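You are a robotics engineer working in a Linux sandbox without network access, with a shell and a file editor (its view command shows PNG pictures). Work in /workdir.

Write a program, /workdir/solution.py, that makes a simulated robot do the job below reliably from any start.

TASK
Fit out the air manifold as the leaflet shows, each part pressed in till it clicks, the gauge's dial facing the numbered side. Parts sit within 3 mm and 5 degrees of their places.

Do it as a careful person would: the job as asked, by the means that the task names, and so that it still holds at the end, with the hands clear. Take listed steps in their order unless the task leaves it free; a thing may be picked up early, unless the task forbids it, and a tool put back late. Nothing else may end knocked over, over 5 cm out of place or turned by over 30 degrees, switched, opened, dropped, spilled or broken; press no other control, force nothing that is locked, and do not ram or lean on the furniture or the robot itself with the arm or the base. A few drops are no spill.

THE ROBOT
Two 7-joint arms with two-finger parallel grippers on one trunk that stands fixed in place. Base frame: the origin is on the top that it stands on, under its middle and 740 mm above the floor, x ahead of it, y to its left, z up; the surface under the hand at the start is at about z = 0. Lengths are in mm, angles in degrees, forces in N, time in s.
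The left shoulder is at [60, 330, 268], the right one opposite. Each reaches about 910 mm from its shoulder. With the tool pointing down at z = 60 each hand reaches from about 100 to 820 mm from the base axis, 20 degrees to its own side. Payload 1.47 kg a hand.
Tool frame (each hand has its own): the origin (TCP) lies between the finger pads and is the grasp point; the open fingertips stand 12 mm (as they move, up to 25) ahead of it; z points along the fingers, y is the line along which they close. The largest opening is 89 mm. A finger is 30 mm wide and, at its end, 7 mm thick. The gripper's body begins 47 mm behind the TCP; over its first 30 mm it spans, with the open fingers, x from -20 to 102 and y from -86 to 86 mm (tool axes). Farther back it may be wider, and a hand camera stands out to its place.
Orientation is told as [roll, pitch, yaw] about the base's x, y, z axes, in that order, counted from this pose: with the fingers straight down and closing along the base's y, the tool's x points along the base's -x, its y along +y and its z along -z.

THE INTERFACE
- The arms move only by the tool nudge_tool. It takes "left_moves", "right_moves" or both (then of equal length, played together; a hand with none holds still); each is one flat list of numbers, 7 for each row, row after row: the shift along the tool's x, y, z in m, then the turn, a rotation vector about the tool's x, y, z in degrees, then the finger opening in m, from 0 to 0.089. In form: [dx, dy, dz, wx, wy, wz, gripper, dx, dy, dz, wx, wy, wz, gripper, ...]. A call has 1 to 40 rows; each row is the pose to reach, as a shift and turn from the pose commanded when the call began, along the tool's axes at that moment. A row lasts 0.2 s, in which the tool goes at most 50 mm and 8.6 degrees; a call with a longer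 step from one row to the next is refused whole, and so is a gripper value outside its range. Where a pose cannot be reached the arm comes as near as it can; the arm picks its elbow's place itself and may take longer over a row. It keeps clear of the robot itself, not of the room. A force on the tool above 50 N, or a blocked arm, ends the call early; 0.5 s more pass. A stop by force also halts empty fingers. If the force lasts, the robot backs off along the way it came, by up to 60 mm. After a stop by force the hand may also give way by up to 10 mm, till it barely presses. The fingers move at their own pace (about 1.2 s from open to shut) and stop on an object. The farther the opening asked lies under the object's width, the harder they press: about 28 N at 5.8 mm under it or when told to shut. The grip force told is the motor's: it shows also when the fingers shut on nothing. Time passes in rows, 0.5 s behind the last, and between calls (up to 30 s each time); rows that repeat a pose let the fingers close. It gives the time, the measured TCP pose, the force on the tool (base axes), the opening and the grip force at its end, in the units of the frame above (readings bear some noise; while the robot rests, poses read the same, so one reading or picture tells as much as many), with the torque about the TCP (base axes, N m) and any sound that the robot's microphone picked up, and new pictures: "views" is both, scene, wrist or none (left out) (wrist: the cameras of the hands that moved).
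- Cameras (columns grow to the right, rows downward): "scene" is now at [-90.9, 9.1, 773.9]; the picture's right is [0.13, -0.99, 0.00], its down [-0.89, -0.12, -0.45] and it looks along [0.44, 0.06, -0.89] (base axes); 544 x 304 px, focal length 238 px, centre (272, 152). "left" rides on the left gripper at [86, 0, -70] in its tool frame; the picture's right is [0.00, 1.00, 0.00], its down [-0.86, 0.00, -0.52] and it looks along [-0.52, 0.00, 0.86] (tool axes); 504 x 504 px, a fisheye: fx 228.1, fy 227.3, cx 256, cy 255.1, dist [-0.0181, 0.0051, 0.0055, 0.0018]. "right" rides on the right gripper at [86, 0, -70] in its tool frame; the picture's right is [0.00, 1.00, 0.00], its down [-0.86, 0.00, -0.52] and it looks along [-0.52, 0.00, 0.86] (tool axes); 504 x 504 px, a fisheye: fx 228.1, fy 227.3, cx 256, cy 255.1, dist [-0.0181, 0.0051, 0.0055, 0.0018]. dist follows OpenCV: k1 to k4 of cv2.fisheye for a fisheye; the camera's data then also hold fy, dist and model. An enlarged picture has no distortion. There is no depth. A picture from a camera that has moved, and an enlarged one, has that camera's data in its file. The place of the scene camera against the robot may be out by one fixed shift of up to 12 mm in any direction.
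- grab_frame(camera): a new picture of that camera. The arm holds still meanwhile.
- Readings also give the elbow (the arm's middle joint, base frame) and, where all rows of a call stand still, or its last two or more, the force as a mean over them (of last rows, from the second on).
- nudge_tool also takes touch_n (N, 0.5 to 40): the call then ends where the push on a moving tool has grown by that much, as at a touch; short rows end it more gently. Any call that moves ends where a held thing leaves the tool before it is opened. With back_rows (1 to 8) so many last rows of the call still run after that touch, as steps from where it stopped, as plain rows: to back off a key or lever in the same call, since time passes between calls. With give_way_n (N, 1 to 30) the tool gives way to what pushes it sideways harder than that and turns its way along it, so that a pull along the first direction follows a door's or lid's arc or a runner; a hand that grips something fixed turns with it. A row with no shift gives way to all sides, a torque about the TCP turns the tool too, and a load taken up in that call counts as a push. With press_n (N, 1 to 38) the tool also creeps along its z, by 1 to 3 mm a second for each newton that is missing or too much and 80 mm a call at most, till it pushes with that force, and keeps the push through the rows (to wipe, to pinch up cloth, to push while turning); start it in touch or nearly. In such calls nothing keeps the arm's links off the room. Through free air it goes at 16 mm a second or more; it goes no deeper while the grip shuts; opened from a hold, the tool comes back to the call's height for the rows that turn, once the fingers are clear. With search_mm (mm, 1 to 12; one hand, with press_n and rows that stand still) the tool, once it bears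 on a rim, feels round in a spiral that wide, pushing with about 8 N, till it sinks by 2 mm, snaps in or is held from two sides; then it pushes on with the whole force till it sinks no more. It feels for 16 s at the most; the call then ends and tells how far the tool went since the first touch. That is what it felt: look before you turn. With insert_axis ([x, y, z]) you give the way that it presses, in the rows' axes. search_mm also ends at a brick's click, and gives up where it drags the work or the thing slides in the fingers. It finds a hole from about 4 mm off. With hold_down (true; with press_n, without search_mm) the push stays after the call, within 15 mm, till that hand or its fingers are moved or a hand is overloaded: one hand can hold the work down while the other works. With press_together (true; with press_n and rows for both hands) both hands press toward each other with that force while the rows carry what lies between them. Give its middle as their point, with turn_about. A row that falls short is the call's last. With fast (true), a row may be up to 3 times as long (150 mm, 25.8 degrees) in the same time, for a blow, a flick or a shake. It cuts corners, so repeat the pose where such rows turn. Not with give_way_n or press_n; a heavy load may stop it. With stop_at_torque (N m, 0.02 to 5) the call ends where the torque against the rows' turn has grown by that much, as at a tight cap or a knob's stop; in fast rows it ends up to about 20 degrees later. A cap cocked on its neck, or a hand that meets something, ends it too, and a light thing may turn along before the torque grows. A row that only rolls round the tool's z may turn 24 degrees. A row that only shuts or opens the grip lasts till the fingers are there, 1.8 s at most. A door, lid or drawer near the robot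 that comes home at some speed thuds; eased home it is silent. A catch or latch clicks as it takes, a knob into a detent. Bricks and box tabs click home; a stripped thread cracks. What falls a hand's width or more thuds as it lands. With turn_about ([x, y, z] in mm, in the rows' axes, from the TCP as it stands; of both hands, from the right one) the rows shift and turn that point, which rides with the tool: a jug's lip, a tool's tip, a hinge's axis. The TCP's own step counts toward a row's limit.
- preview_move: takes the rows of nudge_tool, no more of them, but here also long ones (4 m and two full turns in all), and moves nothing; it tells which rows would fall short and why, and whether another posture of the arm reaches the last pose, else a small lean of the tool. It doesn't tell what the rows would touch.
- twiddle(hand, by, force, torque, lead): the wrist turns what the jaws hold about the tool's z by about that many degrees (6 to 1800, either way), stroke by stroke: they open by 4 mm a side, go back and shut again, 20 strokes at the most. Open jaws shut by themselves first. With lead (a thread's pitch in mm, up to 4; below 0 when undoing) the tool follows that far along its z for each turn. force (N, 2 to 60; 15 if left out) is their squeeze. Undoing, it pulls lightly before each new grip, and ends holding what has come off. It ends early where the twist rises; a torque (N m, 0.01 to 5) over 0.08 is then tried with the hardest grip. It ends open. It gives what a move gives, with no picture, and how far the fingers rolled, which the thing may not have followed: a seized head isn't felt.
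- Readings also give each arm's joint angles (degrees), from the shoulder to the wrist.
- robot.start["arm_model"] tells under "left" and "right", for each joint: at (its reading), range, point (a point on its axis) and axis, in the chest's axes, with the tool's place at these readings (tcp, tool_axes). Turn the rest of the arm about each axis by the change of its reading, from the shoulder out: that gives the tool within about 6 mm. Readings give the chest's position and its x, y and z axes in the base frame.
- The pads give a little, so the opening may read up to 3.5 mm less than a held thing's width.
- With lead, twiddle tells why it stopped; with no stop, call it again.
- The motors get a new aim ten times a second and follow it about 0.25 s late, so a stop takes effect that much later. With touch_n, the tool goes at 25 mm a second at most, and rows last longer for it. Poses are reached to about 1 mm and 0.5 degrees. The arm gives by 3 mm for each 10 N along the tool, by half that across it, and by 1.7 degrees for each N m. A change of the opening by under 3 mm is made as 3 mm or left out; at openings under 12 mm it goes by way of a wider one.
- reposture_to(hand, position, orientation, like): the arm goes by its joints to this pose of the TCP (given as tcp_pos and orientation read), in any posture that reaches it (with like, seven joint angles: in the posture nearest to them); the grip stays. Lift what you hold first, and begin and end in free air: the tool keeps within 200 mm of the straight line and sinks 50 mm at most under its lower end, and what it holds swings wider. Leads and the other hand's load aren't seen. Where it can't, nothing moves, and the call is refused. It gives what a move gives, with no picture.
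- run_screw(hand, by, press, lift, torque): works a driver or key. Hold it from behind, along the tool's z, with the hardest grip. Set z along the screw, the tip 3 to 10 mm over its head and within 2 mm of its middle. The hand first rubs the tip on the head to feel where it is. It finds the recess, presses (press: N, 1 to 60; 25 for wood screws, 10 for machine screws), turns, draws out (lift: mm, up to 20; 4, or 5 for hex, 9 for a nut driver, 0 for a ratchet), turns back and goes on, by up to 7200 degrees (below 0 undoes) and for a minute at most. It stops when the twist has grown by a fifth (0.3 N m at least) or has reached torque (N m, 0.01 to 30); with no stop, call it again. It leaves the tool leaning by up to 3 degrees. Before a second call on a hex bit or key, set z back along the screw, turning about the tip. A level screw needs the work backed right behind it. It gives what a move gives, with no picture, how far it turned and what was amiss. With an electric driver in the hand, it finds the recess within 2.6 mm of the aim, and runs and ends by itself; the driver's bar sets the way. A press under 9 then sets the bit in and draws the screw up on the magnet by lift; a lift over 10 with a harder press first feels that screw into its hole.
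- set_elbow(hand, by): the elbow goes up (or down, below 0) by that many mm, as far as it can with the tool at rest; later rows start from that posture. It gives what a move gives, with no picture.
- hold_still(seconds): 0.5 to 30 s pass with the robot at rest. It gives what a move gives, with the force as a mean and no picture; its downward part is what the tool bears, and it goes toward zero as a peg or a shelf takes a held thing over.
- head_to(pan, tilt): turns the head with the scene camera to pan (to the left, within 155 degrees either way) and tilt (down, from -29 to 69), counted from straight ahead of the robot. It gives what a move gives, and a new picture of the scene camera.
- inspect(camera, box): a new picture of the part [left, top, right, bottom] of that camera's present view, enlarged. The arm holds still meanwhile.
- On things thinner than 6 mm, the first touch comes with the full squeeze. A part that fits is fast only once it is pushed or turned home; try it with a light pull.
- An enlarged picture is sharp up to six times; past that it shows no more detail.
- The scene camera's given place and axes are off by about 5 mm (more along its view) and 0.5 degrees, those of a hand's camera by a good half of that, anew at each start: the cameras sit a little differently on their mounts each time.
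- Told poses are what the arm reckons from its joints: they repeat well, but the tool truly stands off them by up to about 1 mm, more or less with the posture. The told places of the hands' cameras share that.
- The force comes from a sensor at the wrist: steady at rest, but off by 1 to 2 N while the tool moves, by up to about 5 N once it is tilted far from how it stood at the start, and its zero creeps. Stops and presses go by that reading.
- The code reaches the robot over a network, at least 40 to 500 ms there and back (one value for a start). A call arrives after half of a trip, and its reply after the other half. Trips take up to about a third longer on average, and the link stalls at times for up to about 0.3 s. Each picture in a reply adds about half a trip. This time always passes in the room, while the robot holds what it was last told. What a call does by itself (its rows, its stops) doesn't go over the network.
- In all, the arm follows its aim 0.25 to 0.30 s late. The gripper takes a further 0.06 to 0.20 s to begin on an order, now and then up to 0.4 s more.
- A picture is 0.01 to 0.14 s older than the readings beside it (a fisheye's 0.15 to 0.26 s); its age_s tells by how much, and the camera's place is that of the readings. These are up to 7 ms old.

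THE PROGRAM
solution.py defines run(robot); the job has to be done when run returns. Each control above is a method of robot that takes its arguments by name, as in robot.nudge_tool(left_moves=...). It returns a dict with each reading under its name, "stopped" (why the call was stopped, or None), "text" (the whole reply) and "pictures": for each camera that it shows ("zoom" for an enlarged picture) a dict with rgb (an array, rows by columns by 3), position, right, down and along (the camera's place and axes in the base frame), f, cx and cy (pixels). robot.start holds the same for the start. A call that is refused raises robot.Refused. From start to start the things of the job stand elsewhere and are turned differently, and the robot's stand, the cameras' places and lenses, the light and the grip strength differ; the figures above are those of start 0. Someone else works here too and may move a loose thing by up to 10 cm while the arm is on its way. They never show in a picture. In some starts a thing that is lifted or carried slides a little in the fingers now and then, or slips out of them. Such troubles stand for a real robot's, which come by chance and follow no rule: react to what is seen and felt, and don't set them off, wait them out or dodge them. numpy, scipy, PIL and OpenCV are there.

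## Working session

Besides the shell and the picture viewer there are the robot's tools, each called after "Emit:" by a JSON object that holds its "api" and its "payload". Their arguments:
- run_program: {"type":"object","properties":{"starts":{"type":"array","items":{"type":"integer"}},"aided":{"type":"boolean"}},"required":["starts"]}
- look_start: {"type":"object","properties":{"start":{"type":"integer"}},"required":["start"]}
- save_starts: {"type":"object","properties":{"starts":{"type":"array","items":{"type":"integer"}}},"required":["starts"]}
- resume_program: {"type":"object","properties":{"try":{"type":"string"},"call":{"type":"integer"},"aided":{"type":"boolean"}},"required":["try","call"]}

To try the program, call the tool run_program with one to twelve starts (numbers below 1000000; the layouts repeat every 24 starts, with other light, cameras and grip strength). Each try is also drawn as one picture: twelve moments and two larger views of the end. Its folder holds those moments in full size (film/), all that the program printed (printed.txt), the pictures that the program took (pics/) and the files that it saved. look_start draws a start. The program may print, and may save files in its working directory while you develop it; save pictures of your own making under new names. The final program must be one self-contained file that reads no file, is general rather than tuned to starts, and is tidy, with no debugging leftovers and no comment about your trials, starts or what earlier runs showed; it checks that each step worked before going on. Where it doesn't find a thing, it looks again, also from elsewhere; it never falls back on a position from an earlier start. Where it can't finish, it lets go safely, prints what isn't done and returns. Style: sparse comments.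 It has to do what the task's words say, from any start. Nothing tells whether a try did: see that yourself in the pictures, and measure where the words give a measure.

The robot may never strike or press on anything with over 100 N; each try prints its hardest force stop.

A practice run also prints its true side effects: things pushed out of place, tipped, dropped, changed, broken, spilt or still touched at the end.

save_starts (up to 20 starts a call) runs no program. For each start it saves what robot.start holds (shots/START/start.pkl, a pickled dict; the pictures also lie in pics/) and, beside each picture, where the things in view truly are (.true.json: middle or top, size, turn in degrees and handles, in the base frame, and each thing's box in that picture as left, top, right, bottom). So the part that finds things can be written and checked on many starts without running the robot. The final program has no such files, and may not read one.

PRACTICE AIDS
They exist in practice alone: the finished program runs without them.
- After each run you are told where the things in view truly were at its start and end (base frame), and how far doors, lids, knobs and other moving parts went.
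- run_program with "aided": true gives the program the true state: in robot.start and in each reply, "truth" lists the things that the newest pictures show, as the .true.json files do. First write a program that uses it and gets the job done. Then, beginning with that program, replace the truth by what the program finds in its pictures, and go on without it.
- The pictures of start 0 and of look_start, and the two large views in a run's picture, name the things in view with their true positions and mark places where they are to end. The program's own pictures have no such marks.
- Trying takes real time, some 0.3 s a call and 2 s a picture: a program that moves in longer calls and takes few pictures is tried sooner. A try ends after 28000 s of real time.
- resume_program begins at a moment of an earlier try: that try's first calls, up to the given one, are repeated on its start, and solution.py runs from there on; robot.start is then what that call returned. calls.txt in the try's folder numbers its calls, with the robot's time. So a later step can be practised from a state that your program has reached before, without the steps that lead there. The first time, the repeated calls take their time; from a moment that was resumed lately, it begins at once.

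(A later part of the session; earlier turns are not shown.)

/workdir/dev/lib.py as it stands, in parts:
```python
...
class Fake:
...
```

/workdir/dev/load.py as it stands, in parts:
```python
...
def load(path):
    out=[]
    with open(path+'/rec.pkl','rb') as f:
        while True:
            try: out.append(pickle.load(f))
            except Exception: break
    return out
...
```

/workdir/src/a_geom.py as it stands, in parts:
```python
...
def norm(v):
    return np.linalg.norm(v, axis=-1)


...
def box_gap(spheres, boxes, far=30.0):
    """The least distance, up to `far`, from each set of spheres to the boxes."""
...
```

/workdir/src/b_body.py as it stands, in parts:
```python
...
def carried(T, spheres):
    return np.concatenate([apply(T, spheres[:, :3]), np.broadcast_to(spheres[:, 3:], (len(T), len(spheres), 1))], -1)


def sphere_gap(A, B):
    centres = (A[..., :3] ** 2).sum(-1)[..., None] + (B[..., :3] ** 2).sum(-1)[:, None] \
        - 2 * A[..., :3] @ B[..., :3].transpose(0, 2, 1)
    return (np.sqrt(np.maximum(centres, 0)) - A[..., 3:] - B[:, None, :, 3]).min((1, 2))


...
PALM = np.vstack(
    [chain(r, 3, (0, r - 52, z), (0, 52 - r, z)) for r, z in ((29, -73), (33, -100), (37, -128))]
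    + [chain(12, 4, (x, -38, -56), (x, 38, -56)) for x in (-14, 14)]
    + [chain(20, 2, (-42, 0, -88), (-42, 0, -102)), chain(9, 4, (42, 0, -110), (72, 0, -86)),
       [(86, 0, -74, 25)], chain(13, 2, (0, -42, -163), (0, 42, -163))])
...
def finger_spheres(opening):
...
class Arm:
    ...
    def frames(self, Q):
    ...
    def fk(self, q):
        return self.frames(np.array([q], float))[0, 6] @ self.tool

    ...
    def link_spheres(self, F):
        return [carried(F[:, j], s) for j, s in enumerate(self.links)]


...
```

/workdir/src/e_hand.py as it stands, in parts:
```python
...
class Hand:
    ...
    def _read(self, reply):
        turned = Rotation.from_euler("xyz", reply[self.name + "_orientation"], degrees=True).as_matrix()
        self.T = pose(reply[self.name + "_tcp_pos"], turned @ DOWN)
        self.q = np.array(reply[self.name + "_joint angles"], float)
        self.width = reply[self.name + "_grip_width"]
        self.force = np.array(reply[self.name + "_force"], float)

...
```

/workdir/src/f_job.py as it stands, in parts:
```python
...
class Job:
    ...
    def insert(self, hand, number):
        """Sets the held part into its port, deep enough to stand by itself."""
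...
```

```bash
cd /workdir; cat src/d_view.py src/d_wfind.py
```

```text
# ---------------------------------------------------------------- pictures

# Hue and its spread, and the least saturation, of each coloured paint against the bare table.
HUES = {BRASS: (70, 12, 0.2), BLUE: (-116, 14, 0.2), ORANGE: (37, 11, 0.35), YELLOW: (80, 7, 0.6),
        BRONZE: (57, 7, 0.5), RED: (9, 10, 0.4)}


def ramp(x, low, high):
    return np.clip((x - low) / (high - low), 0, 1)


def blur(image, sigma):
    return cv2.GaussianBlur(image, (0, 0), sigma)


def sample(image, pixels):
    maps = pixels.astype(np.float32)
    return cv2.remap(image, maps[..., 0], maps[..., 1], cv2.INTER_LINEAR, borderMode=cv2.BORDER_CONSTANT)


class View:
    """An undistorted picture with its camera. `usable` is zero where the robot hides the room."""

    def __init__(self, picture, correction=np.eye(4), tint=None):
        self.T = correction @ pose(picture["position"], np.column_stack([picture[k] for k in ("right", "down", "along")]))
        self.eye, self.f = self.T[:3, 3], picture["f"]
        self.centre = np.array([picture["cx"], picture["cy"]]) - 0.5
        self.rgb = picture["rgb"]
        self.shade = blur(np.log(self.rgb.astype(np.float32) + 12), 0.7)
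        self.chroma = -np.diff(self.shade, axis=2)
        self.usable = np.pad(np.ones(np.subtract(self.rgb.shape[:2], 6), np.float32), 3)
        self.tint = self._commonest_tint() if tint is None else tint
        self._maps = {}

    def _commonest_tint(self):
        chroma = blur(self.chroma, 2)[::4, ::4][self.rgb[::4, ::4, 1] > 60]
        tint = np.median(chroma, 0)
        for width in (0.1, 0.05, 0.03, 0.02, 0.02):
            tint = np.average(chroma, 0, np.exp(-(norm(chroma - tint) / width) ** 2) + 1e-9)
        return tint.astype(np.float32)

    def project(self, points):
        p = (points - self.eye) @ self.T[:3, :3]
        return self.centre + self.f * p[..., :2] / np.maximum(p[..., 2:], 1.0)

    def on_level(self, pixels, height):
        rays = np.concatenate([(pixels - self.centre) / self.f, np.ones_like(pixels[..., :1])], -1) @ self.T[:3, :3].T
        return self.eye + rays * (height - self.eye[2]) / np.minimum(rays[..., 2:], -1e-3)

    def grain(self, point):
        """The size of a pixel at that point, in mm."""
        return np.dot(point - self.eye, self.T[:3, 2]) / self.f

    def sees(self, points):
        column, row = np.clip(self.project(points).round(), 0, np.subtract(self.usable.shape[::-1], 1)).astype(int).T
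        return self.usable[row, column] > 0.5

    def outline(self, points):
        """A mask of the convex hull of the points."""
        hull = cv2.convexHull(np.clip(self.project(points), -3000, 3000).round().astype(np.int32))
        return cv2.fillConvexPoly(np.zeros(self.usable.shape, "u1"), hull, 1) > 0

    def hide(self, spheres):
        ring = heading(np.arange(0, 360, 30))
        for *middle, radius in spheres:
            if np.dot(middle - self.eye, self.T[:3, 2]) > radius and norm(middle - self.eye) > 1.2 * radius:
                facing = axes(middle - self.eye, self.T[:3, 0] + 0.1 * self.T[:3, 1])
                self.usable[self.outline(middle + radius * ring @ facing.T)] = 0

    def maps(self, point, step):
        """Maps shrunk to suit a search in steps of so many mm: the sharp edges, and how well each paint fits."""
        shrink = max(1, int(round(0.7 * step / self.grain(point))))
        if shrink not in self._maps:
            def reduced(image):
                return cv2.resize(image, None, fx=1 / shrink, fy=1 / shrink, interpolation=cv2.INTER_AREA)

            sharp = self.shade - 0.8 * blur(self.shade, 2.5)
            gx, gy = cv2.Sobel(sharp, -1, 1, 0) / 8, cv2.Sobel(sharp, -1, 0, 1) / 8
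            edges = blur(np.dstack([(gx * gx - gy * gy).sum(2), 2 * (gx * gy).sum(2)]), 1.0)
            edges = reduced(blur(edges / (norm(edges)[..., None] + 0.0008), 0.3 * shrink))
            edges *= 1.3 / (norm(edges)[..., None] + 0.3)
            u, v = np.moveaxis(reduced(self.chroma) - self.tint, -1, 0)
            hue, saturation = np.degrees(np.arctan2(v, u)), np.hypot(u, v)
            light = reduced(self.shade[..., 1])
            light = light - np.median(light)
            paints = {paint: np.exp(-((hue - mean) / spread) ** 4) * ramp(saturation, 0.6 * least, least)
                      for paint, (mean, spread, least) in HUES.items()}
            glare = ramp(reduced(self.rgb[..., :2].max(2).astype(np.float32)), 235, 250) * (u < 0.2)
            paints[BRASS] = np.maximum(paints[BRASS] * ramp(saturation, 1.0, 0.7), 0.8 * glare)
            grey = ramp(saturation, 0.25, 0.12)
            span = int(13 / (shrink * self.grain(point)))
            disc = cv2.getStructuringElement(cv2.MORPH_ELLIPSE, (2 * span + 1, 2 * span + 1))
            streak = cv2.morphologyEx(blur(np.clip(-v, 0, 0.08), 1.0), cv2.MORPH_TOPHAT, disc)
            brighter = ramp(cv2.dilate(light, np.ones((span // 4 * 2 + 1,) * 2)) - blur(light, span + 1), -0.05, 0.12)
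            paints[STEEL] = grey * ramp(streak, 0.012, 0.035) * brighter
            paints[BLACK], paints[PAPER] = grey * ramp(light, 0, -0.3), grey * ramp(light, -0.3, 0)
            usable = reduced(self.usable)
            self._maps[shrink] = (shrink, np.dstack([edges * usable[..., None], usable]),
                                  {paint: (fit * usable).astype(np.float32) for paint, fit in paints.items()})
        return self._maps[shrink]

    def sharp_edges(self):
        """The pixels on edges that are too sharp to be shadows."""
        fine = blur(self.shade, 0.8)
        slope = np.sqrt((cv2.Sobel(fine, -1, 1, 0) ** 2 + cv2.Sobel(fine, -1, 0, 1) ** 2).mean(2)) / 8
        crest = slope - blur(slope, 4) > max(0.008, 2.2 * np.median(slope))
        count, labels, stats, _ = cv2.connectedComponentsWithStats((crest & (self.usable > 0)).astype("u1"))
        return (stats[:, cv2.CC_STAT_AREA] > 12)[labels] & (labels > 0)

    def normals(self, points, along):
        return unit(self.project(points + 0.05 * along) - self.project(points))[:, ::-1] * (1, -1)

    def scores(self, bodies, T, offsets, step, count=90):
        """How well the shape fits at each offset from the pose, for offsets that lie `step` mm apart."""
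        shrink, edge_map, paint_maps = self.maps(T[:3, 3] + offsets.mean(0), step)
        edges, along, spots, paints = features(bodies, T, self.eye - offsets.mean(0))
        moved = (offsets @ self.T[:3, :3]).astype(np.float32)

        def read(image, points):
            p = ((points - self.eye) @ self.T[:3, :3]).astype(np.float32)[:, None] + moved
            scale = np.float32(self.f / shrink) / np.maximum(p[..., 2], 1)
            x, y = (p[..., k] * scale + np.float32((self.centre[k] + 0.5) / shrink - 0.5) for k in (0, 1))
            return cv2.remap(image, x, y, cv2.INTER_LINEAR, borderMode=cv2.BORDER_CONSTANT)

        few = np.linspace(0, len(edges) - 1, min(count, len(edges))).astype(int)
        nx, ny = self.normals(edges[few] + offsets.mean(0), along[few]).T.astype(np.float32)
        found = read(edge_map, edges[few])
        seen = np.maximum(found[..., 2].mean(0), 0.6)
        edge = ((nx * nx - ny * ny) @ found[..., 0] + (2 * nx * ny) @ found[..., 1]) / len(few) / seen
        around = heading(np.arange(0, 360, 20)) @ self.T[:3, :3].T
        beyond = edges[(edges @ around.T).argmax(0)] + 5 * around
        colour = 1.0
        for paint in set(paints):
            points = spots[paints == paint]
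            fit = read(paint_maps[paint], points[::len(points) // 20 + 1]).mean(0) / seen
            if paint not in (BLACK, PAPER):
                fit = fit * (1 - read(paint_maps[paint], beyond).mean(0))
            colour = colour * (0.05 + 0.95 * np.minimum(fit, 1)) ** (len(points) / len(spots))
        return (0.7 * edge + 0.3) * colour

    def nearest_edges(self, points, along, reach):
        """Looks across each expected edge for a step in the picture: its pixel, the way across, and a weight."""
        pixels, across = self.project(points), self.normals(points, along)
        offsets = np.linspace(-1, 1, 41) * (2 * reach + 2)
        lines = pixels[:, None] + across[:, None] * offsets[:, None]
        forward, aside = 0.7 * across[:, None], across[:, None, ::-1] * (1, -1)
        step = norm(np.mean([sample(self.shade, lines + s * aside + forward)
                             - sample(self.shade, lines + s * aside - forward) for s in (-1.5, 0, 1.5)], 0))
        before, here, after = step[:, :-2], step[:, 1:-1], step[:, 2:]
        merit = ((here > before) & (here >= after)) * here ** 2 / (here ** 2 + 0.003)
        merit = merit * np.exp(-0.5 * (offsets[1:-1] / reach) ** 2)
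        best = (np.arange(len(points)), merit.argmax(1))
        between = 0.5 * (before - after)[best] / np.minimum(before + after - 2 * here, -1e-6)[best]
        found = offsets[1:-1][best[1]] + np.clip(between, -1, 1) * (offsets[1] - offsets[0])
        return pixels + across * found[:, None], across, merit[best]


def nudged(T, change, centre):
    """Shifts a pose by change[:3] and turns it by change[3:] about the centre."""
    R = turn(change[3:])
    return pose(centre + change[:3] + R @ (T[:3, 3] - centre), R @ T[:3, :3])


def refine(views, bodies, T, freedom, reach=1.2, centre=EZ * 15):
    """Pulls a shape's edges onto the pictures' edges. `freedom` has a row for each way that it may move:
    a shift and turn that would be no surprise. Returns the pose and the share of its edges that were found."""
    start, centre, amounts = T, apply(T, centre), np.zeros(len(freedom))
    for window in np.geomspace(reach, 0.15, 8):
        matches = []
        for view in views:
            edges, along, _, _ = features(bodies, T, view.eye)
            seen = view.sees(edges)
            if seen.sum() > max(8, 0.15 * len(seen)):
                width = max(window / view.grain(centre), 0.8)
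                pixels, across, merit = view.nearest_edges(edges[seen], along[seen], width)
                matches.append((view, apply(inverse(T), edges[seen]), pixels, across * (merit / width)[:, None], merit))
        if not matches:
            return T, 0.0

        def misses(a):
            P = nudged(start, a @ freedom, centre)
            return np.concatenate([((v.project(apply(P, p)) - u) * n).sum(1) for v, p, u, n, _ in matches])

        base = misses(amounts)
        J = np.column_stack([(misses(amounts + 0.01 * e) - base) / 0.01 for e in np.eye(len(amounts))])
        amounts = amounts - np.linalg.solve(J.T @ J + np.eye(len(amounts)), J.T @ base + amounts)
        T = nudged(start, amounts @ freedom, centre)
    return T, float(np.concatenate([m[-1] for m in matches]).mean())


def grid(half_x, half_y, step):
    x, y = (np.arange(-(h // step), h // step + 1) * step for h in (half_x, half_y))
    return np.stack(np.meshgrid(x, y, [0.0]), -1).reshape(-1, 3)


def search(view, bodies, poses, offsets, step, count=1):
    """The best few placings of a shape, as (score, pose), that lie apart from each other."""
    scores = np.array([np.concatenate([view.scores(bodies, T, some, step) for some in
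                                       np.array_split(offsets, len(offsets) // 20000 + 1)]) for T in poses])
    best = []
    for _ in range(count):
        i, k = np.unravel_index(scores.argmax(), scores.shape)
        best.append((float(scores[i, k]), shifted(poses[i], offsets[k])))
        alike = [np.trace(T[:3, :3].T @ poses[i][:3, :3]) > 2.9 for T in poses]
        scores[np.ix_(alike, norm(offsets - offsets[k]) < 1.6 * step)] = -1
    return best


# ---------------------------------------------------------------- finding things

BOARD = 16.0  # the height of the kit boards
RESTING, FALLEN, LEANING = range(3)  # which poses a search tries


def headings(kind, rest, step):
    """The rest pose turned all ways that look different."""
    alike = abs(rest[2, 2]) > 0.99 and kind is not GAUGE
    return [pose(R=turn(EZ * yaw)) @ rest for yaw in ([0] if alike else np.arange(0, 360, step))]


def promising(view, paint, area, step, tile=50):
    """Tiles of the places on the table that show both the paint and sharp edges."""
    shrink, edges, paints = view.maps(area.mean(0), step)
    pixels = (view.project(area + 10 * EZ)[:, None] + 0.5) / shrink - 0.5
    spread = max(4, 6 / (shrink * view.grain(area.mean(0))))
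    colour, busy = (np.concatenate([sample(image, some)[:, 0] for some in np.array_split(pixels, 8) if len(some)])
                    for image in (blur(paints[paint], spread), blur(norm(edges[..., :2]), spread)))
    area = area[(colour > (0.45 if paint == STEEL else 0.12)) & (busy > 0.2)]
    tiles = np.round(area[:, :2] / tile) @ (1, 1000)
    return [area[tiles == t] for t in np.unique(tiles) if (tiles == t).sum() * step ** 2 > 30]


def fit(views, kind, poses, freedom):
    """Refines each pose and returns the best as a part."""
    fits = [refine(views, kind.bodies, T, np.diag(freedom), centre=kind.middle) for T in poses]
    return Part(kind, *max(fits, key=lambda f: f[1]))


def leanings(kind):
    """The ways in which a part may lean on something."""
    poses = [lying(tilt, 0, kind.length / 2, roll) for tilt in range(20, 161, 20)
             for roll in ((-120, -90, -60, 60, 90, 120) if kind is GAUGE else (0,))]
    return [shifted(T, -EZ * apply(T, kind.skin)[:, 2].min()) for T in poses]


def spot(view, kind, area, step, effort):
    """Whatever looks like this kind of part within an area of the table."""
    rests = leanings(kind) if effort == LEANING else kind.rests + kind.upsets * (effort == FALLEN)
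    freedom = (3, 3, 3, 6, 6, 6) if effort == LEANING else (3, 3, 1, 3, 3, 6)
    mark = kind.skin[np.abs(kind.skin[:, 2] - (12 if kind is GAUGE else 0.7 * kind.length)) < 5].mean(0)
    parts = []
    for tile in promising(view, kind.paint, area, step):
        for rest in rests:
            poses = [shifted(T, -apply(T, mark) * (1, 1, 0)) for T in headings(kind, rest, 6 * step)]
            high = apply(rest, mark)[2]
            levels = (0.0, BOARD) if effort == FALLEN and high < 20 else (0.0,)
            offsets = np.vstack([view.on_level(view.project(tile + 10 * EZ), high + z) - high * EZ for z in levels])
            found = [(score, T) for score, T in search(view, kind.bodies, poses, offsets, step, 6) if score > 0.2]
            while found:
                score, first = found[0]
                middle = apply(first, kind.middle)
                same = [norm(apply(T, kind.middle) - middle) < 12 for _, T in found]
                tries = [T for (_, T), s in zip(found, same) if s][:3]
                if kind is HOSE_TAIL:
                    tries += [nudged(T, np.r_[0, 0, 0, 0, 0, 180], middle) for T in tries]
                part = fit([view], kind, tries, freedom)
                part.coarse, part.fine = score, part.score  #DEV
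                part.score *= np.sqrt(score)
                part.resting = any(rest is T for T in kind.rests) and middle[2] < apply(rest, kind.middle)[2] + 1
                parts.append(part)
                found = [f for f, s in zip(found, same) if not s]
    kept, taken = [], np.zeros(view.usable.shape, np.float32)
    for part in sorted(parts, key=lambda p: -p.score):
        skin = apply(part.T, kind.skin)
        if sample(taken, view.project(skin)[None]).mean() < 0.3:
            kept.append(part)
            taken[view.outline(skin)] = 1
    return kept


def held_pose(view, part, width, offsets, settle, rise):
    """The pose of a held part, which may have slid or turned between the pads; all is told in the tool frame.
    `settle` puts a supposed pose at its height, and `rise` is the doubt about that height."""
    kind, before, grip = part.kind, part.T, EZ * (tip_depth(width) - 6)
    step = norm(offsets[1] - offsets[0])
    firm, loose = np.diag([1.5, 1, rise, 0.3, 0.3, 1]), np.diag([1.5, 1, rise, 0.9, 3.6, 1])
    poses = [settle(nudged(before, np.r_[0, 0, 0, tilt * EY], grip)) for tilt in range(-32, 33, 4)]
    tries = [(T, firm) for _, T in search(view, kind.bodies, [settle(before)], offsets, step, 4)]
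    tries += [(settle(before), firm)] + [(T, loose) for _, T in search(view, kind.bodies, poses, offsets, step, 5)]
    fits = [refine([view], kind.bodies, T, freedom, centre=apply(inverse(before), grip)) for T, freedom in tries]
    shown = [len(features(kind.bodies, T, view.eye).edges) for T, _ in fits]
    merits = [(score - 0.2) * count / max(shown) - 0.005 * norm(apply(T, kind.middle) - part.middle())
              - min(0.012 * angle(T[:3, 2], before[:3, 2]), 0.05) for (T, score), count in zip(fits, shown)]
    T, score = fits[int(np.argmax(merits))]
    log("in hand", kind.name, apply(T, kind.middle) - part.middle(), turn_vector(T[:3, :3] @ before[:3, :3].T), round(score, 2), np.round(np.array(merits) * 100).astype(int))  #DEV
    return T if score > 0.36 else settle(before)


def distinct(parts):
    """Of the parts that were seen at the same place, only the best fitting."""
    kept = []
    for part in sorted(parts, key=lambda p: -p.score):
        if all(min(box.distance(part.middle()) for box in k.kind.boxes(k.T)) > 2 for k in kept):
            kept.append(part)
    return kept


def straightened(part):
    """The pose of a part, set exactly upright if it stands nearly so."""
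    axis = part.T[:3, 2] * np.sign(part.T[2, 2])
    if angle(axis, EZ) > 4:
        return part.T
    top = apply(part.T, EZ * part.kind.length * (part.T[2, 2] > 0) * 0.8)
    return nudged(part.T, np.r_[0, 0, 0, turn_vector(swing(axis, EZ))], top)


def flat(T):
    return pose(T[:3, 3] * (1, 1, 0), turn(EZ * yaw_of(T[:3, 0])))


def block_places(view):
    """Rough poses of the block in a distant view, the likeliest first."""
    area = grid(240, 640, 5) + (330, 0, 0)
    found = []
    for tile in promising(view, RED, area, 5, 200):
        offsets = view.on_level(view.project(tile + 10 * EZ), BLOCK_TOP) - BLOCK_TOP * EZ
        found += search(view, BLOCK, [pose(R=turn(EZ * yaw)) for yaw in range(0, 180, 4)], offsets, 5)
    return sorted(found, key=lambda f: -f[0])


def fit_block(view, near, half, bodies=BLOCK):
    """The block's pose and score in a close view, searched around a rough pose."""
    poses = [near @ pose(R=turn(EZ * yaw)) for yaw in np.arange(-(half // 5), half // 5 + 1) * 1.5]
    T = search(view, bodies, poses, grid(half, half, 2), 2)[0][1]
    fits = [refine([view], bodies, T @ pose(R=turn(EZ * flip)), np.diag([3, 3, 4, 0.5, 0.5, 2]), 3, EZ * BLOCK_TOP)
            for flip in (0, 180)]
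    return max(fits, key=lambda f: f[1])


def calibrate(sightings):
    """How each camera truly sits on its gripper, and where the block is, from (hand, tool pose, view, block pose)."""
    marks = np.array([(x, y, BLOCK_TOP) for x in (-80, 0, 80) for y in (-15, 15)], float)
    names = sorted({name for name, *_ in sightings})
    first = flat(sightings[0][3])

    def unpack(x):
        corrections = {name: nudged(np.eye(4), c, CAMERA[:3, 3]) for name, c in zip(names, x[3:].reshape(-1, 6))}
        return corrections, nudged(first, np.r_[x[:2], 0, 0, 0, x[2]], first[:3, 3])

    def misses(x):
        corrections, block = unpack(x)
        apart = [(view.project(apply(tool @ inverse(corrections[name]) @ inverse(tool) @ block, marks))
                  - view.project(apply(seen, marks))).ravel() * view.grain(block[:3, 3]) / 0.3
                 for name, tool, view, seen in sightings]
        return np.concatenate(apart + [(x[3:].reshape(-1, 6) / (3, 3, 3, 0.4, 0.4, 0.4)).ravel()])

    result = least_squares(misses, np.zeros(3 + 6 * len(names)), loss="soft_l1", f_scale=3)
    return *unpack(result.x), 0.3 * np.sqrt(np.mean(result.fun ** 2))


def stereo(a, b, size=560, f=230.0):
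    """The points in space that two views, a short way apart, agree on."""
    along = unit(b.eye - a.eye)
    facing = axes(a.T[:3, 2] - along * (a.T[:3, 2] @ along), along)
    rays = np.dstack([*(np.mgrid[:size, :size][::-1] - size / 2) / f, np.ones((size, size))]) @ facing.T
    images, usable = [], []
    for view in (a, b):
        pixels = view.project(view.eye + 100 * rays)
        grey = sample(view.shade.mean(2), pixels)
        images.append(np.clip((blur(grey, 0.8) - blur(grey, 4)) * 400, -128, 127))
        usable.append(cv2.erode(sample(view.usable, pixels), np.ones((15, 15))) > 0.9)
    matcher = cv2.StereoSGBM_create(20, 64, 7, 200, 800, 1, 0, 25, 30, 1)
    shift = matcher.compute(*(np.pad(image + 128, ((0, 0), (84, 0))).astype("u1") for image in images))[:, 84:] / 16
    columns = np.clip(np.arange(size) - shift, 0, size - 1).round().astype(int)
    own, twin = images[0], np.take_along_axis(images[1], columns, 1)
    good = (shift > 20) & usable[0] & np.take_along_axis(usable[1], columns, 1)
    good &= blur(np.abs(cv2.Sobel(own, -1, 1, 0)), 1.5) > 64
    good &= blur(own * twin, 3) > 0.85 * np.sqrt(blur(own * own, 3) * blur(twin * twin, 3))
    return a.eye + rays[good] * (f * norm(b.eye - a.eye) / shift[good])[:, None]


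def standing_cards(points):
    """A box for each broad, tall thing among the points, reaching down to the table and back behind its face."""
    points = points[(points[:, 2] > 55) & (points[:, 0] > 380) & (np.abs(points[:, :2]) < 1200).all(1)]
    cells = tuple((points[:, :2] // 10 + 120).astype(int).T)
    count = np.zeros((241, 241), np.float32)
    np.add.at(count, cells, 1)
    labels = cv2.connectedComponents(cv2.dilate((count > 5).astype("u1"), np.ones((3, 3))))[1]
    boxes = []
    for label in range(1, labels.max() + 1):
        own = face = points[labels[cells] == label]
        if (count[labels == label] > 5).sum() < 30:
            continue
        for _ in range(5):
            middle, normal = face.mean(0), np.linalg.eigh(np.cov(face.T))[1][:, 0]
            off = np.abs((own - middle) @ normal)
            face = own[off < max(3 * np.median(off), 5)]
        normal = normal * np.sign(normal[2] - normal[0])
        T = pose(middle, axes(normal, np.cross(EZ, normal)))
        left, right = np.percentile(apply(inverse(T), face)[:, 0], (0.2, 99.8))
        foot = -middle[2] / max(T[2, 1], 0.3)
        boxes.append(slab(T @ pose(((left + right) / 2, foot + 140, 0)), (right - left) / 2 + 4, 165, -150, 3))
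    return boxes
```

```bash
cd /workdir; cat dev/brief.sh dev/mk.sh dev/main1.py dev/rec.py dev/lib.py dev/res.py; ls runs/023_start0; for s in 0 8; do dev/brief.sh 023_start$s 150 | grep -v "^ *calib" | awk 'NR<200' | tail -n 28 | cut -c1-170; echo; done
```

```text
#!/bin/bash
# usage: brief.sh run [width] -- the log without the routine lines
/workdir/dev/lg.sh $1 400 | grep -v '^calib\|^ bear\|^ down\|^ top\|^ take\|it sank and bears\|^ *$\|^ *[~^]*$' | sed 's/ \(0\.[0-9]*\) \[[0-9 -]*\]$/ \1/; s/large cartridge/LC/g; s/small cartridge/SC/g' | awk '/^ TRUE/{printf "%s",$0;next}{printf "\n%s",$0}' | cut -c1-${2:-150}
#!/bin/bash
cd /workdir; (cat src/*.py dev/rec.py dev/main1.py; echo "ORDER=${1:-list(range(15))}") > solution.py; python3 -c "import ast;ast.parse(open('solution.py').read())"


def run(robot):
    rec=Rec(robot); job=rec.job=Job(rec); t=time.time()
    try:
        job.prepare(); log('prepared',round(time.time()-t),rec.last['time'],rec.n)
        for kind,n in [STEPS[i] for i in ORDER]:
            log('==',kind.name,n,round(time.time()-t),rec.last['time'],rec.n); job.fit(kind,n)
        for h in job.hands: h.park()
    except Exception: log(traceback.format_exc())
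    log('end',round(time.time()-t),rec.last['time'],rec.n)


import pickle, time, traceback
np.set_printoptions(precision=1, suppress=True, linewidth=200)
LOG = open("log.txt", "w")
def log(*a): print(*a, file=LOG, flush=True)
def snap(job):
    r = job.room; P = lambda p: p and (p.kind.name, p.T, p.score, p.use)
    return dict(block=r.block, middle=r.middle, fitted=[(k.name, n) for k, n in r.fitted], loose=[P(p) for p in r.loose],
                cards=[(b.T, b.half) for b in r.cards], clutter=cv2.imencode(".png", r.clutter.astype("u1"))[1],
                first=None if getattr(r, "first_clutter", None) is None else cv2.imencode(".png", r.first_clutter.astype("u1"))[1],
                busy=job.busy and job.busy.name, rounds=job.rounds,
                hands={h.name: dict(correction=h.correction, tint=h.tint, T=h.T, q=h.q, width=h.width, aim=h.aim, opening=h.opening, load=P(h.load), refuge=h.refuge) for h in job.hands})
def unsnap(job, s):
    r = job.room; KN = {k.name: k for k in KINDS}
    def P(p):
        if p:
            part = Part(KN[p[0]], p[1], p[2]); part.use = p[3] if len(p) > 3 else "head"; return part
    r.block, r.middle = s["block"], s["middle"]; r.fitted = [(KN[k], n) for k, n in s["fitted"]]; r.loose = [P(p) for p in s["loose"]]
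    r.cards = [Box(*c) for c in s["cards"]]; r.clutter = cv2.imdecode(s["clutter"], -1) > 0
    r.first_clutter = r.clutter.copy() if s.get("first") is None else cv2.imdecode(s["first"], -1) > 0
    job.rounds = s.get("rounds", 1)
    for h in job.hands:
        h.__dict__.update(s["hands"][h.name]); h.load = P(h.load)
        if h.name == s.get("busy") or h.load and not s.get("busy"): job.busy = h
TRUTH = []
def true(kind, near):
    """True centre minus the estimate, and true tilt (aided runs only)."""
    words = kind.name.split()
    own = [t for t in TRUTH if all(w in t["name"] for w in words)]
    if not own: return ""
    t = min(own, key=lambda t: norm(t["centre"] - near))
    return f"TRUE{np.array(t['centre']) - near} {t['tilt']}"
class Rec:
    def __init__(s, robot, start=None):
        s.r = robot; s.start = start or robot.start; s.Refused = robot.Refused; s.calls = []; s.job = None; s.f = open("rec.pkl", "wb"); s.n = 0
        pickle.dump(("start", {}, s.strip(s.start), ""), s.f); s.last = dict(s.start)
    def strip(s, r):
        r = dict(r); r["pictures"] = {c: {**{k: v for k, v in p.items() if k != "rgb"}, "png": cv2.imencode(".png", p["rgb"], [cv2.IMWRITE_PNG_COMPRESSION, 1])[1]} for c, p in r.get("pictures", {}).items()}
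        return r
    def __getattr__(s, n):
        def f(**k):
            s.n += 1
            tag = snap(s.job) if s.job and n == "inspect" else ""
            try: r = getattr(s.r, n)(**k)
            except s.r.Refused as e:
                log("REFUSED", s.n, n, str(e)[:200]); pickle.dump((n, k, str(e), tag), s.f); s.f.flush(); raise
            pickle.dump((n, k, s.strip(r), tag), s.f); s.f.flush(); s.last.update(r)
            if n == "inspect": TRUTH[:] = r.get("truth") or []
            if n == "reposture_to":
                d = np.array(r[k["hand"] + "_joint angles"]) - k["like"]
                if np.abs(d).max() > 10 and not r.get("stopped"): log("posture off", s.n, d, np.array(k["like"]))
            if r.get("stopped") and "as was asked" not in r["stopped"]: log("STOP", s.n, n, r["stopped"][:150])
            if "out of reach" in r["text"] or "fall short" in r["text"]: log("SHORT", s.n, n, [l[:100] for l in r["text"].split("\n") if "reach" in l or "short" in l])
            for l in r["text"].split("\n"):
                if l.startswith("heard") and "snap" not in l: log("SOUND", s.n, l[:100])
            return r
        return f
import sys; sys.path.insert(0,'/workdir/dev')
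from load import *
src(globals())
def overlay(v,bodies,T,crop=None,zoom=1,im=None):
    f=features(bodies,T,v.eye); im=v.rgb if im is None else im
    c=v.project(f.edges.mean(0)); o=np.zeros(2)
    if crop:
        o=np.round(c-crop); im=cv2.getRectSubPix(v.rgb,(2*crop,2*crop),tuple(o+crop-0.5))
    im=cv2.resize(im,None,fx=zoom,fy=zoom,interpolation=cv2.INTER_CUBIC)
    for u,s in zip(v.project(f.edges),v.sees(f.edges)):
        cv2.circle(im,tuple(np.round(((u-o+0.5)*zoom-0.5)*8).astype(int)),8,(0,255,0) if s else (255,0,255),-1,cv2.LINE_AA,3)
    return im
def log(*a): print(*a)
KN={k.name:k for k in KINDS}
class Fake:
    class Refused(Exception): pass
    def __init__(s,rec,i=0): s.rec=rec; s.i=i; s.start=dec(rec[0][2])
    def __getattr__(s,n):
        def f(**k):
            s.i+=1
            if s.i>=len(s.rec) or s.rec[s.i][0]!=n: raise StopIteration(f'{s.i} wanted {n}')
            r=s.rec[s.i][2]
            if isinstance(r,str): raise s.Refused(r)
            return dec(r)
        return f
_jobs={}
def restore(rec,i):
    """The job as it stood before inspect call i."""
    if id(rec) not in _jobs: _jobs[id(rec)]=Job(Fake(rec))
    job=_jobs[id(rec)]; job.robot.i=i-1; s=rec[i][3]; r=job.room
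    P=lambda p: p and Part(KN[p[0]],p[1],p[2])
    r.block,r.middle=s['block'],s['middle']; r.fitted=[(KN[k],n) for k,n in s['fitted']]; r.loose=[P(p) for p in s['loose']]
    r.cards=[Box(*c) for c in s['cards']]; r.clutter=cv2.imdecode(s['clutter'],-1)>0
    for h in job.hands:
        h.__dict__.update(s['hands'][h.name]); h.load=P(h.load)
    hand=job.hands[HANDS.index(rec[i][1]['camera'])]
    return job,hand,View(dec(rec[i][2])['pictures']['zoom'],hand.T@hand.correction@inverse(hand.T),hand.tint)
"""usage: res.py RUN CALL main.py  -- builds a solution.py that resumes the job as it stood at an inspect call"""
import sys,glob,base64,zlib; sys.path.insert(0,'/workdir/dev')
from load import *
rec=load('runs/'+sys.argv[1]); i=int(sys.argv[2]); assert rec[i][0]=='inspect'
start=dict(rec[0][2]); start.pop('truth',None); start['pictures']={c:{**{k:v for k,v in p.items() if k!='png'},'rgb':np.zeros((504,1,1),'u1')} for c,p in start['pictures'].items()}
blob=base64.b64encode(zlib.compress(pickle.dumps((start,rec[i][3])))).decode()
s=''.join(open(f).read() for f in sorted(glob.glob('src/*.py'))+['dev/rec.py'])
s+=f'''
import base64, zlib
def resumed(robot):
    start, s = pickle.loads(zlib.decompress(base64.b64decode("{blob}")))
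    rec = Rec(robot, start); job = rec.job = Job(rec); unsnap(job, s); return rec, job
'''+open(sys.argv[3]).read()
open('solution.py','w').write(s); compile(s,'s','exec')
calls.txt
film
film.png
log.txt
pics
printed.txt
rec.pkl
solution.py
REFUSED 457 reposture_to it found no way there; nothing moved
 go: reposture_to was refused: it found no way there; nothing moved
REFUSED 466 reposture_to it found no way there; nothing moved
 go: reposture_to was refused: it found no way there; nothing moved
grasp right move 59.9 33.6 5.3
second [187.6 288.6 8 ] [-0.1 -0 -1.8] 0.67 0.5 TRUE[-1.6 0.4 4 ] 0
TROUBLE the fingers met something beside the SC
examine SC [('small', [188.2, 288.4, 10.6], 0.78, 0.67, 0] TRUE[-2.2 0.6 1.4] 0
grasp right move 47.8 28.6 2.0
second [188.2 288.4 7.9] [0 0 -2.6] 0.72 0.6 TRUE[-2.2 0.6 4.1] 0
TROUBLE the fingers met something beside the SC
examine SC [('small', [187.6, 288.7, 9.9], 0.8, 0.68, 0] TRUE[-1.6 0.3 2.1] 0
grasp right move 65.4 28.6 5.3
second [187.6 288.8 11 ] [0 0.1 1.1] 0.75 0.1 TRUE[-1.6 0.2 1 ] 0
TROUBLE the fingers met something beside the SC
Traceback (most recent call last:
 File "solution.py", line 1978, in run
 log('==',kind.name,n,round(time.time(-t,rec.last['time'],rec.n; job.fit(kind,n
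 File "solution.py", line 1901, in fit
 raise trouble or Trouble(f"no hold on the {kind.name} would do"
 File "solution.py", line 1897, in fit
 self.advance(kind, number
 File "solution.py", line 1873, in advance
 self.pick(self.candidate(kind, number
 File "solution.py", line 1630, in pick
 raise Trouble(f"the fingers met something beside the {part.kind.name}"
<run_path>.Trouble: the fingers met something beside the SC
end 882 1088.6 499

SHORT 311 nudge_tool ['right hand out of reach, approached as far as the arm can: row 1 (row 1: the arm would meet the othe']
TROUBLE the right hand was held up
SHORT 312 nudge_tool ['right hand out of reach, approached as far as the arm can: row 1 (row 1: the arm would meet the othe']
SHORT 313 nudge_tool ['right hand out of reach, approached as far as the arm can: row 1 (row 1: the arm would meet the othe']
TROUBLE the right hand was held up
SHORT 314 nudge_tool ['right hand out of reach, approached as far as the arm can: row 1 (row 1: the arm would meet the othe']
SHORT 315 nudge_tool ['right hand out of reach, approached as far as the arm can: row 1 (row 1: the arm would meet the othe']
TROUBLE the right hand was held up
SHORT 316 nudge_tool ['right hand out of reach, approached as far as the arm can: row 1 (row 1: the arm would meet the othe']
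SHORT 317 nudge_tool ['right hand out of reach, approached as far as the arm can: row 1 (row 1: the arm would meet the othe']
TROUBLE the right hand was held up
Traceback (most recent call last:
 File "solution.py", line 1978, in run
 log('==',kind.name,n,round(time.time(-t,rec.last['time'],rec.n; job.fit(kind,n
 File "solution.py", line 1901, in fit
 raise trouble or Trouble(f"no hold on the {kind.name} would do"
 File "solution.py", line 1893, in fit
 self.recover(trouble, kind
 File "solution.py", line 1904, in recover
 self.back_off(
 File "solution.py", line 1886, in back_off
 hand.withdraw(
 File "solution.py", line 1291, in withdraw
 self.slide(T
 File "solution.py", line 1284, in slide
 raise Trouble(f"the {self.name} hand was held up"
<run_path>.Trouble: the right hand was held up
end 534 598.6 317
```

View /workdir/runs/023_start0/film.png

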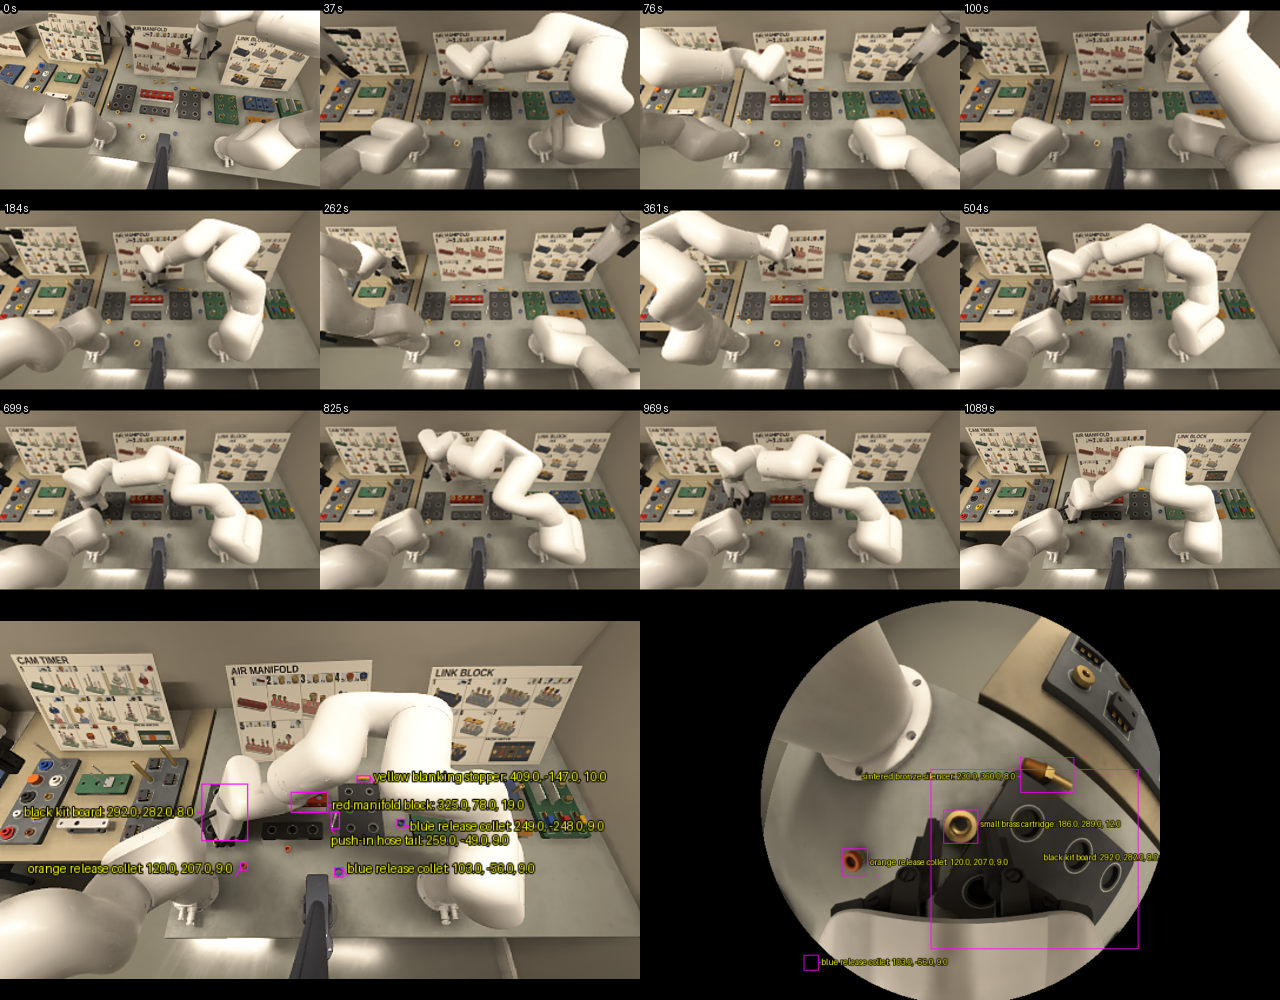

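```bash
cd /workdir; cat dev/load.py dev/ed.py dev/calls.py; python3 - <<'E'
import sys; sys.path.insert(0,'dev')
from lib import *
rec=load('runs/023_start8')
print(rec[0][2]['arm_model']['left']['range'])
print(rec[311][2]['text'][:900])
E
```

```text
import pickle, cv2, numpy as np, glob, sys
import os
if os.path.exists('/tmp/a.png'): os.remove('/tmp/a.png')
np.set_printoptions(precision=2,suppress=True,linewidth=200)
def load(path):
    out=[]
    with open(path+'/rec.pkl','rb') as f:
        while True:
            try: out.append(pickle.load(f))
            except Exception: break
    return out
def dec(r):
    if isinstance(r,dict):
        for p in r['pictures'].values():
            if 'rgb' not in p: p['rgb']=cv2.imdecode(p['png'],cv2.IMREAD_UNCHANGED)
    return r
def src(g,extra=()):
    for f in sorted(glob.glob('/workdir/src/*.py'))+list(extra):
        exec(compile(open(f).read(),f,'exec'),g)
def sheet(ims,out,cols=4,size=None,labels=None):
    if size: ims=[cv2.resize(i,(int(i.shape[1]*size),int(i.shape[0]*size)),interpolation=cv2.INTER_AREA if size<1 else cv2.INTER_LINEAR) for i in ims]
    h=max(i.shape[0] for i in ims); w=max(i.shape[1] for i in ims); rows=(len(ims)+cols-1)//cols
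    M=np.zeros((rows*h,cols*w,3),np.uint8)
    for k,i in enumerate(ims):
        if i.ndim==2: i=np.dstack([i]*3)
        i=np.ascontiguousarray(i.astype(np.uint8))
        if labels: i=i.copy(); cv2.putText(i,str(labels[k]),(3,12),0,0.42,(255,255,0),1)
        M[k//cols*h:k//cols*h+i.shape[0],k%cols*w:k%cols*w+i.shape[1]]=i
    cv2.imwrite(out,M[...,::-1])
import re
def sub(f,a,b,n=1):
    s=open('/workdir/src/'+f).read()
    assert s.count(a)>=1,(f,a[:60])
    assert n!=1 or s.count(a)==1,(f,'many',a[:60])
    open('/workdir/src/'+f,'w').write(s.replace(a,b))
def between(f,a,b,new):
    s=open('/workdir/src/'+f).read(); i=s.index(a); j=s.index(b,i+1) if b else len(s)
    open('/workdir/src/'+f,'w').write(s[:i]+new+s[j:])
exec(open('/workdir/dev/lib.py').read())
rec=load('runs/'+sys.argv[1]); np.set_printoptions(precision=1)
for i in range(int(sys.argv[2]),min(len(rec),int(sys.argv[3])+1)):
    n,k,r,_=rec[i]
    if isinstance(r,str): print(i,n,'REFUSED',r[:100]); continue
    h=k.get('hand') or ('left' if 'left_moves' in k else 'right' if 'right_moves' in k else None)
    if not h or h+'_tcp_pos' not in r: print(i,n); continue
    rows=np.array(k.get(h+'_moves',[0]*7)).reshape(-1,7)
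    extra=[l[:130] for l in r['text'].split('\n') if not l.startswith(('left','right','time','chest','head '))]
    print(i,n[:5],h[0],len(rows),rows[-1]*[1000,1000,1000,1,1,1,1000],*[f'{a}={b}' for a,b in k.items() if a.endswith('_n')],'->',np.array(r[h+'_tcp_pos']),np.array(r[h+'_orientation']),np.array(r[h+'_force']),r[h+'_grip_width'],*extra)
[[-175.0, 175.0], [-116.0, 118.0], [-175.0, 175.0], [-3.0, 181.0], [-175.0, 175.0], [-95.0, 178.0], [-175.0, 175.0]]
time: 591.7
left_tcp_pos: [201.0, 529.3, 399.8]
left_orientation: [-0.1, 0.0, 135.1]
left_force: [0.2, -0.7, -0.2]
left_moment: [0.09, 0.01, -0.01]
left_grip_width: 0.0
left_gripper_force: 23.6
left_joint angles: [-32.5, -44.1, -12.0, 123.9, -8.4, 99.5, -87.5]
left_elbow: [-86.8, 248.9, 513.9]
right_tcp_pos: [154.8, 179.9, 107.4]
right_orientation: [0.1, -0.1, 119.8]
right_force: [0.5, -0.1, -0.2]
right_moment: [-0.01, 0.07, 0.01]
right_grip_width: 23.7
right_gripper_force: 27.3
right_joint angles: [126.8, 27.4, -51.8, 114.1, 27.6, 51.5, 120.5]
right_elbow: [-4.9, -174.1, 513.0]
right hand out of reach, approached as far as the arm can: row 1 (row 1: the arm would meet the other arm; short by 7.0 mm and 0.0 degrees)
right joints allow a turn about the tool's z of: [0.0, 0.0]
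chest position: [-0.2, -0.0, 268.0]
chest axes: [[1.0, 0.0, 0.0], [0.0, 1.0, 0.0], [0.0, 0.0, 1.0]]
head pan, tilt
```

```bash
cd /workdir; python3 - <<'E'
import sys; sys.path.insert(0,'dev')
from lib import *
import glob
for run in sorted(glob.glob('runs/0[12]*_start*')):
    try: rec=load(run)
    except Exception: continue
    if not rec: continue
    job=None; last=dict(rec[0][2]); seen=set()
    for i,(n,k,r,_) in enumerate(rec):
        if isinstance(r,dict):
            last.update({a:b for a,b in r.items() if a!='pictures'})
        t=r if isinstance(r,str) else r['text']
        if 'would meet' in t and n=='nudge_tool':
            job=job or Job(Fake(rec))
            for h in job.hands: h._read(last)
            h=job.hands['right_moves' in k]
            key=tuple((h.T[:3,3]/10).round())
            if key in seen: continue
            seen.add(key)
            L=h.arm.link_spheres(h.arm.frames(h.q[None])); P=h.partner.arm.link_spheres(h.partner.arm.frames(h.partner.q[None]))
            L+= [carried(h.T[None],PALM),carried(h.T[None],finger_spheres(h.width))]; P+=[carried(h.partner.T[None],PALM)]
            G=np.array([[sphere_gap(a,b)[0] for b in P] for a in L])
            tr=[box_gap(a,job.room.trunk,200)[0] for a in L]
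            print(run,i,h.name,t[t.index('would meet'):][:30],h.T[:3,3],'min',G.min().round(),np.unravel_index(G.argmin(),G.shape),'trunk',np.round(tr[2:]))
E
grep -h "would meet" runs/0*/printed.txt runs/0*/log.txt 2>/dev/null | grep -o "would meet [a-z' ]*" | sort | uniq -c
```

```text
runs/023_start0 243 right would meet the robot's body; s [190.3 293.7  53.7] min 32.0 (np.int64(5), np.int64(1)) trunk [163 180 174  68  40  36]
runs/023_start8 278 right would meet the other arm; shor [154.8 179.9 106.3] min 11.0 (np.int64(6), np.int64(1)) trunk [110  57  77 112  68 115]
     40 would meet the othe'
      1 would meet the robo'
      1 would meet the robot's body
```

```bash
cd /workdir; ls shots | head -30; python3 - <<'E'
import sys; sys.path.insert(0,'dev')
from lib import *
for s in range(12):
    rec=load(f'runs/016_start{s}'); T={}
    for n,k,r,_ in rec:
        if isinstance(r,dict):
            for t in r.get('truth') or []:
                T[t['name'],tuple(np.round(np.array(t['centre'][:2])/15))]=t
    out=[]
    for (name,_),t in T.items():
        c=np.array(t['centre'])
        d=min(norm(c[:2]-(60,330)),norm(c[:2]-(60,-330))); m=norm(c[:2])
        if any(w in name for w in ('cartridge','collet','tail','stopper','silencer','gauge')) and (d<215 or m<160): out.append(f"{name.split()[-1]}({c[0]:.0f},{c[1]:.0f}) d{d:.0f} m{m:.0f}")
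    print(s,*out)
E
python3 dev/calls.py 023_start0 238 246 | sed 's/  */ /g' | cut -c1-260
```

```text
0
1
10
11
2
3
4
5
6
7
8
9
0 cartridge(62,116) d214 m132 collet(103,-56) d277 m117 collet(249,-248) d206 m351 cartridge(186,288) d133 m343 collet(120,207) d137 m239 silencer(230,360) d173 m427
1 collet(164,328) d104 m367 collet(134,148) d196 m200 cartridge(113,417) d102 m432 collet(134,243) d114 m277 cartridge(248,296) d191 m386
2 cartridge(149,167) d186 m224 collet(79,117) d214 m141 cartridge(116,262) d88 m287 collet(198,-199) d190 m281 tail(122,-55) d282 m134 stopper(152,-192) d166 m245 silencer(179,269) d134 m323
3 cartridge(124,130) d210 m180 cartridge(61,248) d82 m255 cartridge(222,360) d165 m423 collet(233,-246) d192 m339 collet(144,53) d289 m153 tail(108,-171) d166 m202 stopper(106,-20) d313 m108 silencer(160,235) d138 m284
4 cartridge(237,372) d182 m441 collet(88,0) d331 m88 cartridge(45,138) d193 m145 collet(105,-133) d202 m169 cartridge(195,197) d190 m277 tail(102,64) d269 m120 stopper(103,-211) d127 m235
5 collet(149,147) d203 m209 cartridge(13,144) d192 m145 tail(88,105) d227 m137 tail(90,-66) d266 m112 stopper(78,-196) d135 m211 silencer(252,369) d196 m447
6 collet(113,-35) d300 m118 collet(135,151) d194 m203 collet(164,267) d122 m313 tail(74,193) d138 m207 silencer(60,478) d148 m482
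7 cartridge(158,244) d130 m291 cartridge(92,114) d218 m146 collet(155,182) d176 m239 cartridge(96,207) d128 m228 collet(221,-241) d184 m327 tail(148,58) d286 m159 stopper(141,-18) d322 m142 collet(81,-31) d300 m87
8 collet(124,-69) d269 m142 cartridge(86,162) d170 m183 collet(152,184) d173 m239 collet(117,73) d263 m138 tail(143,-240) d122 m279 silencer(148,252) d118 m292
9 cartridge(84,130) d201 m155 cartridge(108,52) d282 m120 collet(149,235) d130 m278 collet(154,40) d305 m159 tail(99,-55) d278 m113 gauge(221,-209) d201 m304
10 cartridge(121,255) d97 m282 collet(105,57) d277 m119 collet(139,-75) d267 m158 stopper(112,-158) d180 m194 silencer(218,200) d205 m296 gauge(36,-116) d215 m121
11 collet(72,429) d100 m435 collet(131,410) d107 m430 stopper(166,198) d169 m258 gauge(96,191) d144 m214
238 repos r 1 [0 0 0 0 0 0 0] -> [190.5 293.3 100.1] [ -0.1 -15.2 -119.9] [-0.1 -0.6 -0.4] 0.0
239 preview_move
240 nudge r 4 [ 0. 0. 0. 0. -0. -0. 33.6] -> [190.5 293.5 100.6] [ -0.1 -15. -119.9] [-0.3 -0.1 -0.6] 34.1
241 inspect
242 nudge r 3 [11.3 -0.1 42. -0. -0. -0.1 33.6] -> [190.4 293.5 57.4] [ -0.1 -15. -120. ] [-0.3 0.2 -0.7] 34.1
243 nudge r 6 [ 5.1 0. 19.1 0. 0. 0. 33.6] touch_n=5 -> [190.3 293.7 53.7] [ -0.1 -15. -120. ] [-0.5 0. -0.3] 34.1
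244 nudge r 3 [ 0. 0. 0. 0. 0. 0. 41.1] -> [190.3 293.7 53.9] [ -0.1 -15. -120. ] [-0.3 0.1 -0.5] 40.8
245 nudge r 3 [-12.3 -0. -45.4 -0.1 0. -0.2 41.1] -> [189.8 293.3 100.5] [ -0.1 -15.1 -119.5] [-0.6 -0.2 -0.3] 40.8
246 repos r 1 [0 0 0 0 0 0 0] -> [247.6 244.5 160.2] [-17.2 -16.7 -96.6] [-0.4 0.3 -0.6] 40.8
```

```bash
cd /workdir; python3 - <<'E'
import sys; sys.path.insert(0,'dev')
from lib import *
rec=load('runs/023_start0')
for i,(n,k,r,_) in enumerate(rec):
    if n=='preview_move' and i<260 and i>200: print(i,r['text'][:400]); print(list(r.keys()))
job=Job(Fake(rec))
for h in job.hands:
  for q in ([-32,-44,-12,124,-8,100,0],[-130,0,80,100,0,100,0],[-150,10,100,100,0,100,0],[-170,-20,120,110,20,110,0]):
    F=h.arm.frames(np.array([q],float)); L=h.arm.link_spheres(F)
    print(h.name,q,'housing',L[1][0,0,:3].round(),'elbow',L[2][0,2,:3].round(),'tcp',h.arm.fk(q)[:3,3].round(),h.arm.fk(q)[:3,2])
E
```

```text
209 every row is in reach
['stopped', 'text', 'every row is in reach', 'truth', 'pictures']
217 every row is in reach
['stopped', 'text', 'every row is in reach', 'truth', 'pictures']
239 every row is in reach
['stopped', 'text', 'every row is in reach', 'truth', 'pictures']
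251 every row is in reach
['stopped', 'text', 'every row is in reach', 'truth', 'pictures']
left [-32, -44, -12, 124, -8, 100, 0] housing [104. 266. 264.] elbow [-87. 251. 514.] tcp [202. 525. 398.] [-0.   -0.01 -1.  ]
left [-130, 0, 80, 100, 0, 100, 0] housing [120. 380. 263.] elbow [ 93. 370. 561.] tcp [311. 629. 320.] [-0.22 -0.26 -0.94]
left [-150, 10, 100, 100, 0, 100, 0] housing [100. 397. 263.] elbow [ 49. 395. 558.] tcp [302. 634. 331.] [-0.08 -0.34 -0.94]
left [-170, -20, 120, 110, 20, 110, 0] housing [ 72. 407. 263.] elbow [190. 353. 534.] tcp [319. 509. 213.] [-0.39 -0.64 -0.66]
right [-32, -44, -12, 124, -8, 100, 0] housing [ 104. -266.  264.] elbow [ -87. -251.  514.] tcp [ 202. -525.  398.] [-0.    0.01 -1.  ]
right [-130, 0, 80, 100, 0, 100, 0] housing [ 120. -380.  263.] elbow [  93. -370.  561.] tcp [ 311. -629.  320.] [-0.22  0.26 -0.94]
right [-150, 10, 100, 100, 0, 100, 0] housing [ 100. -397.  263.] elbow [  49. -395.  558.] tcp [ 302. -634.  331.] [-0.08  0.34 -0.94]
right [-170, -20, 120, 110, 20, 110, 0] housing [  72. -407.  263.] elbow [ 190. -353.  534.] tcp [ 319. -508.  213.] [-0.39  0.64 -0.66]
```

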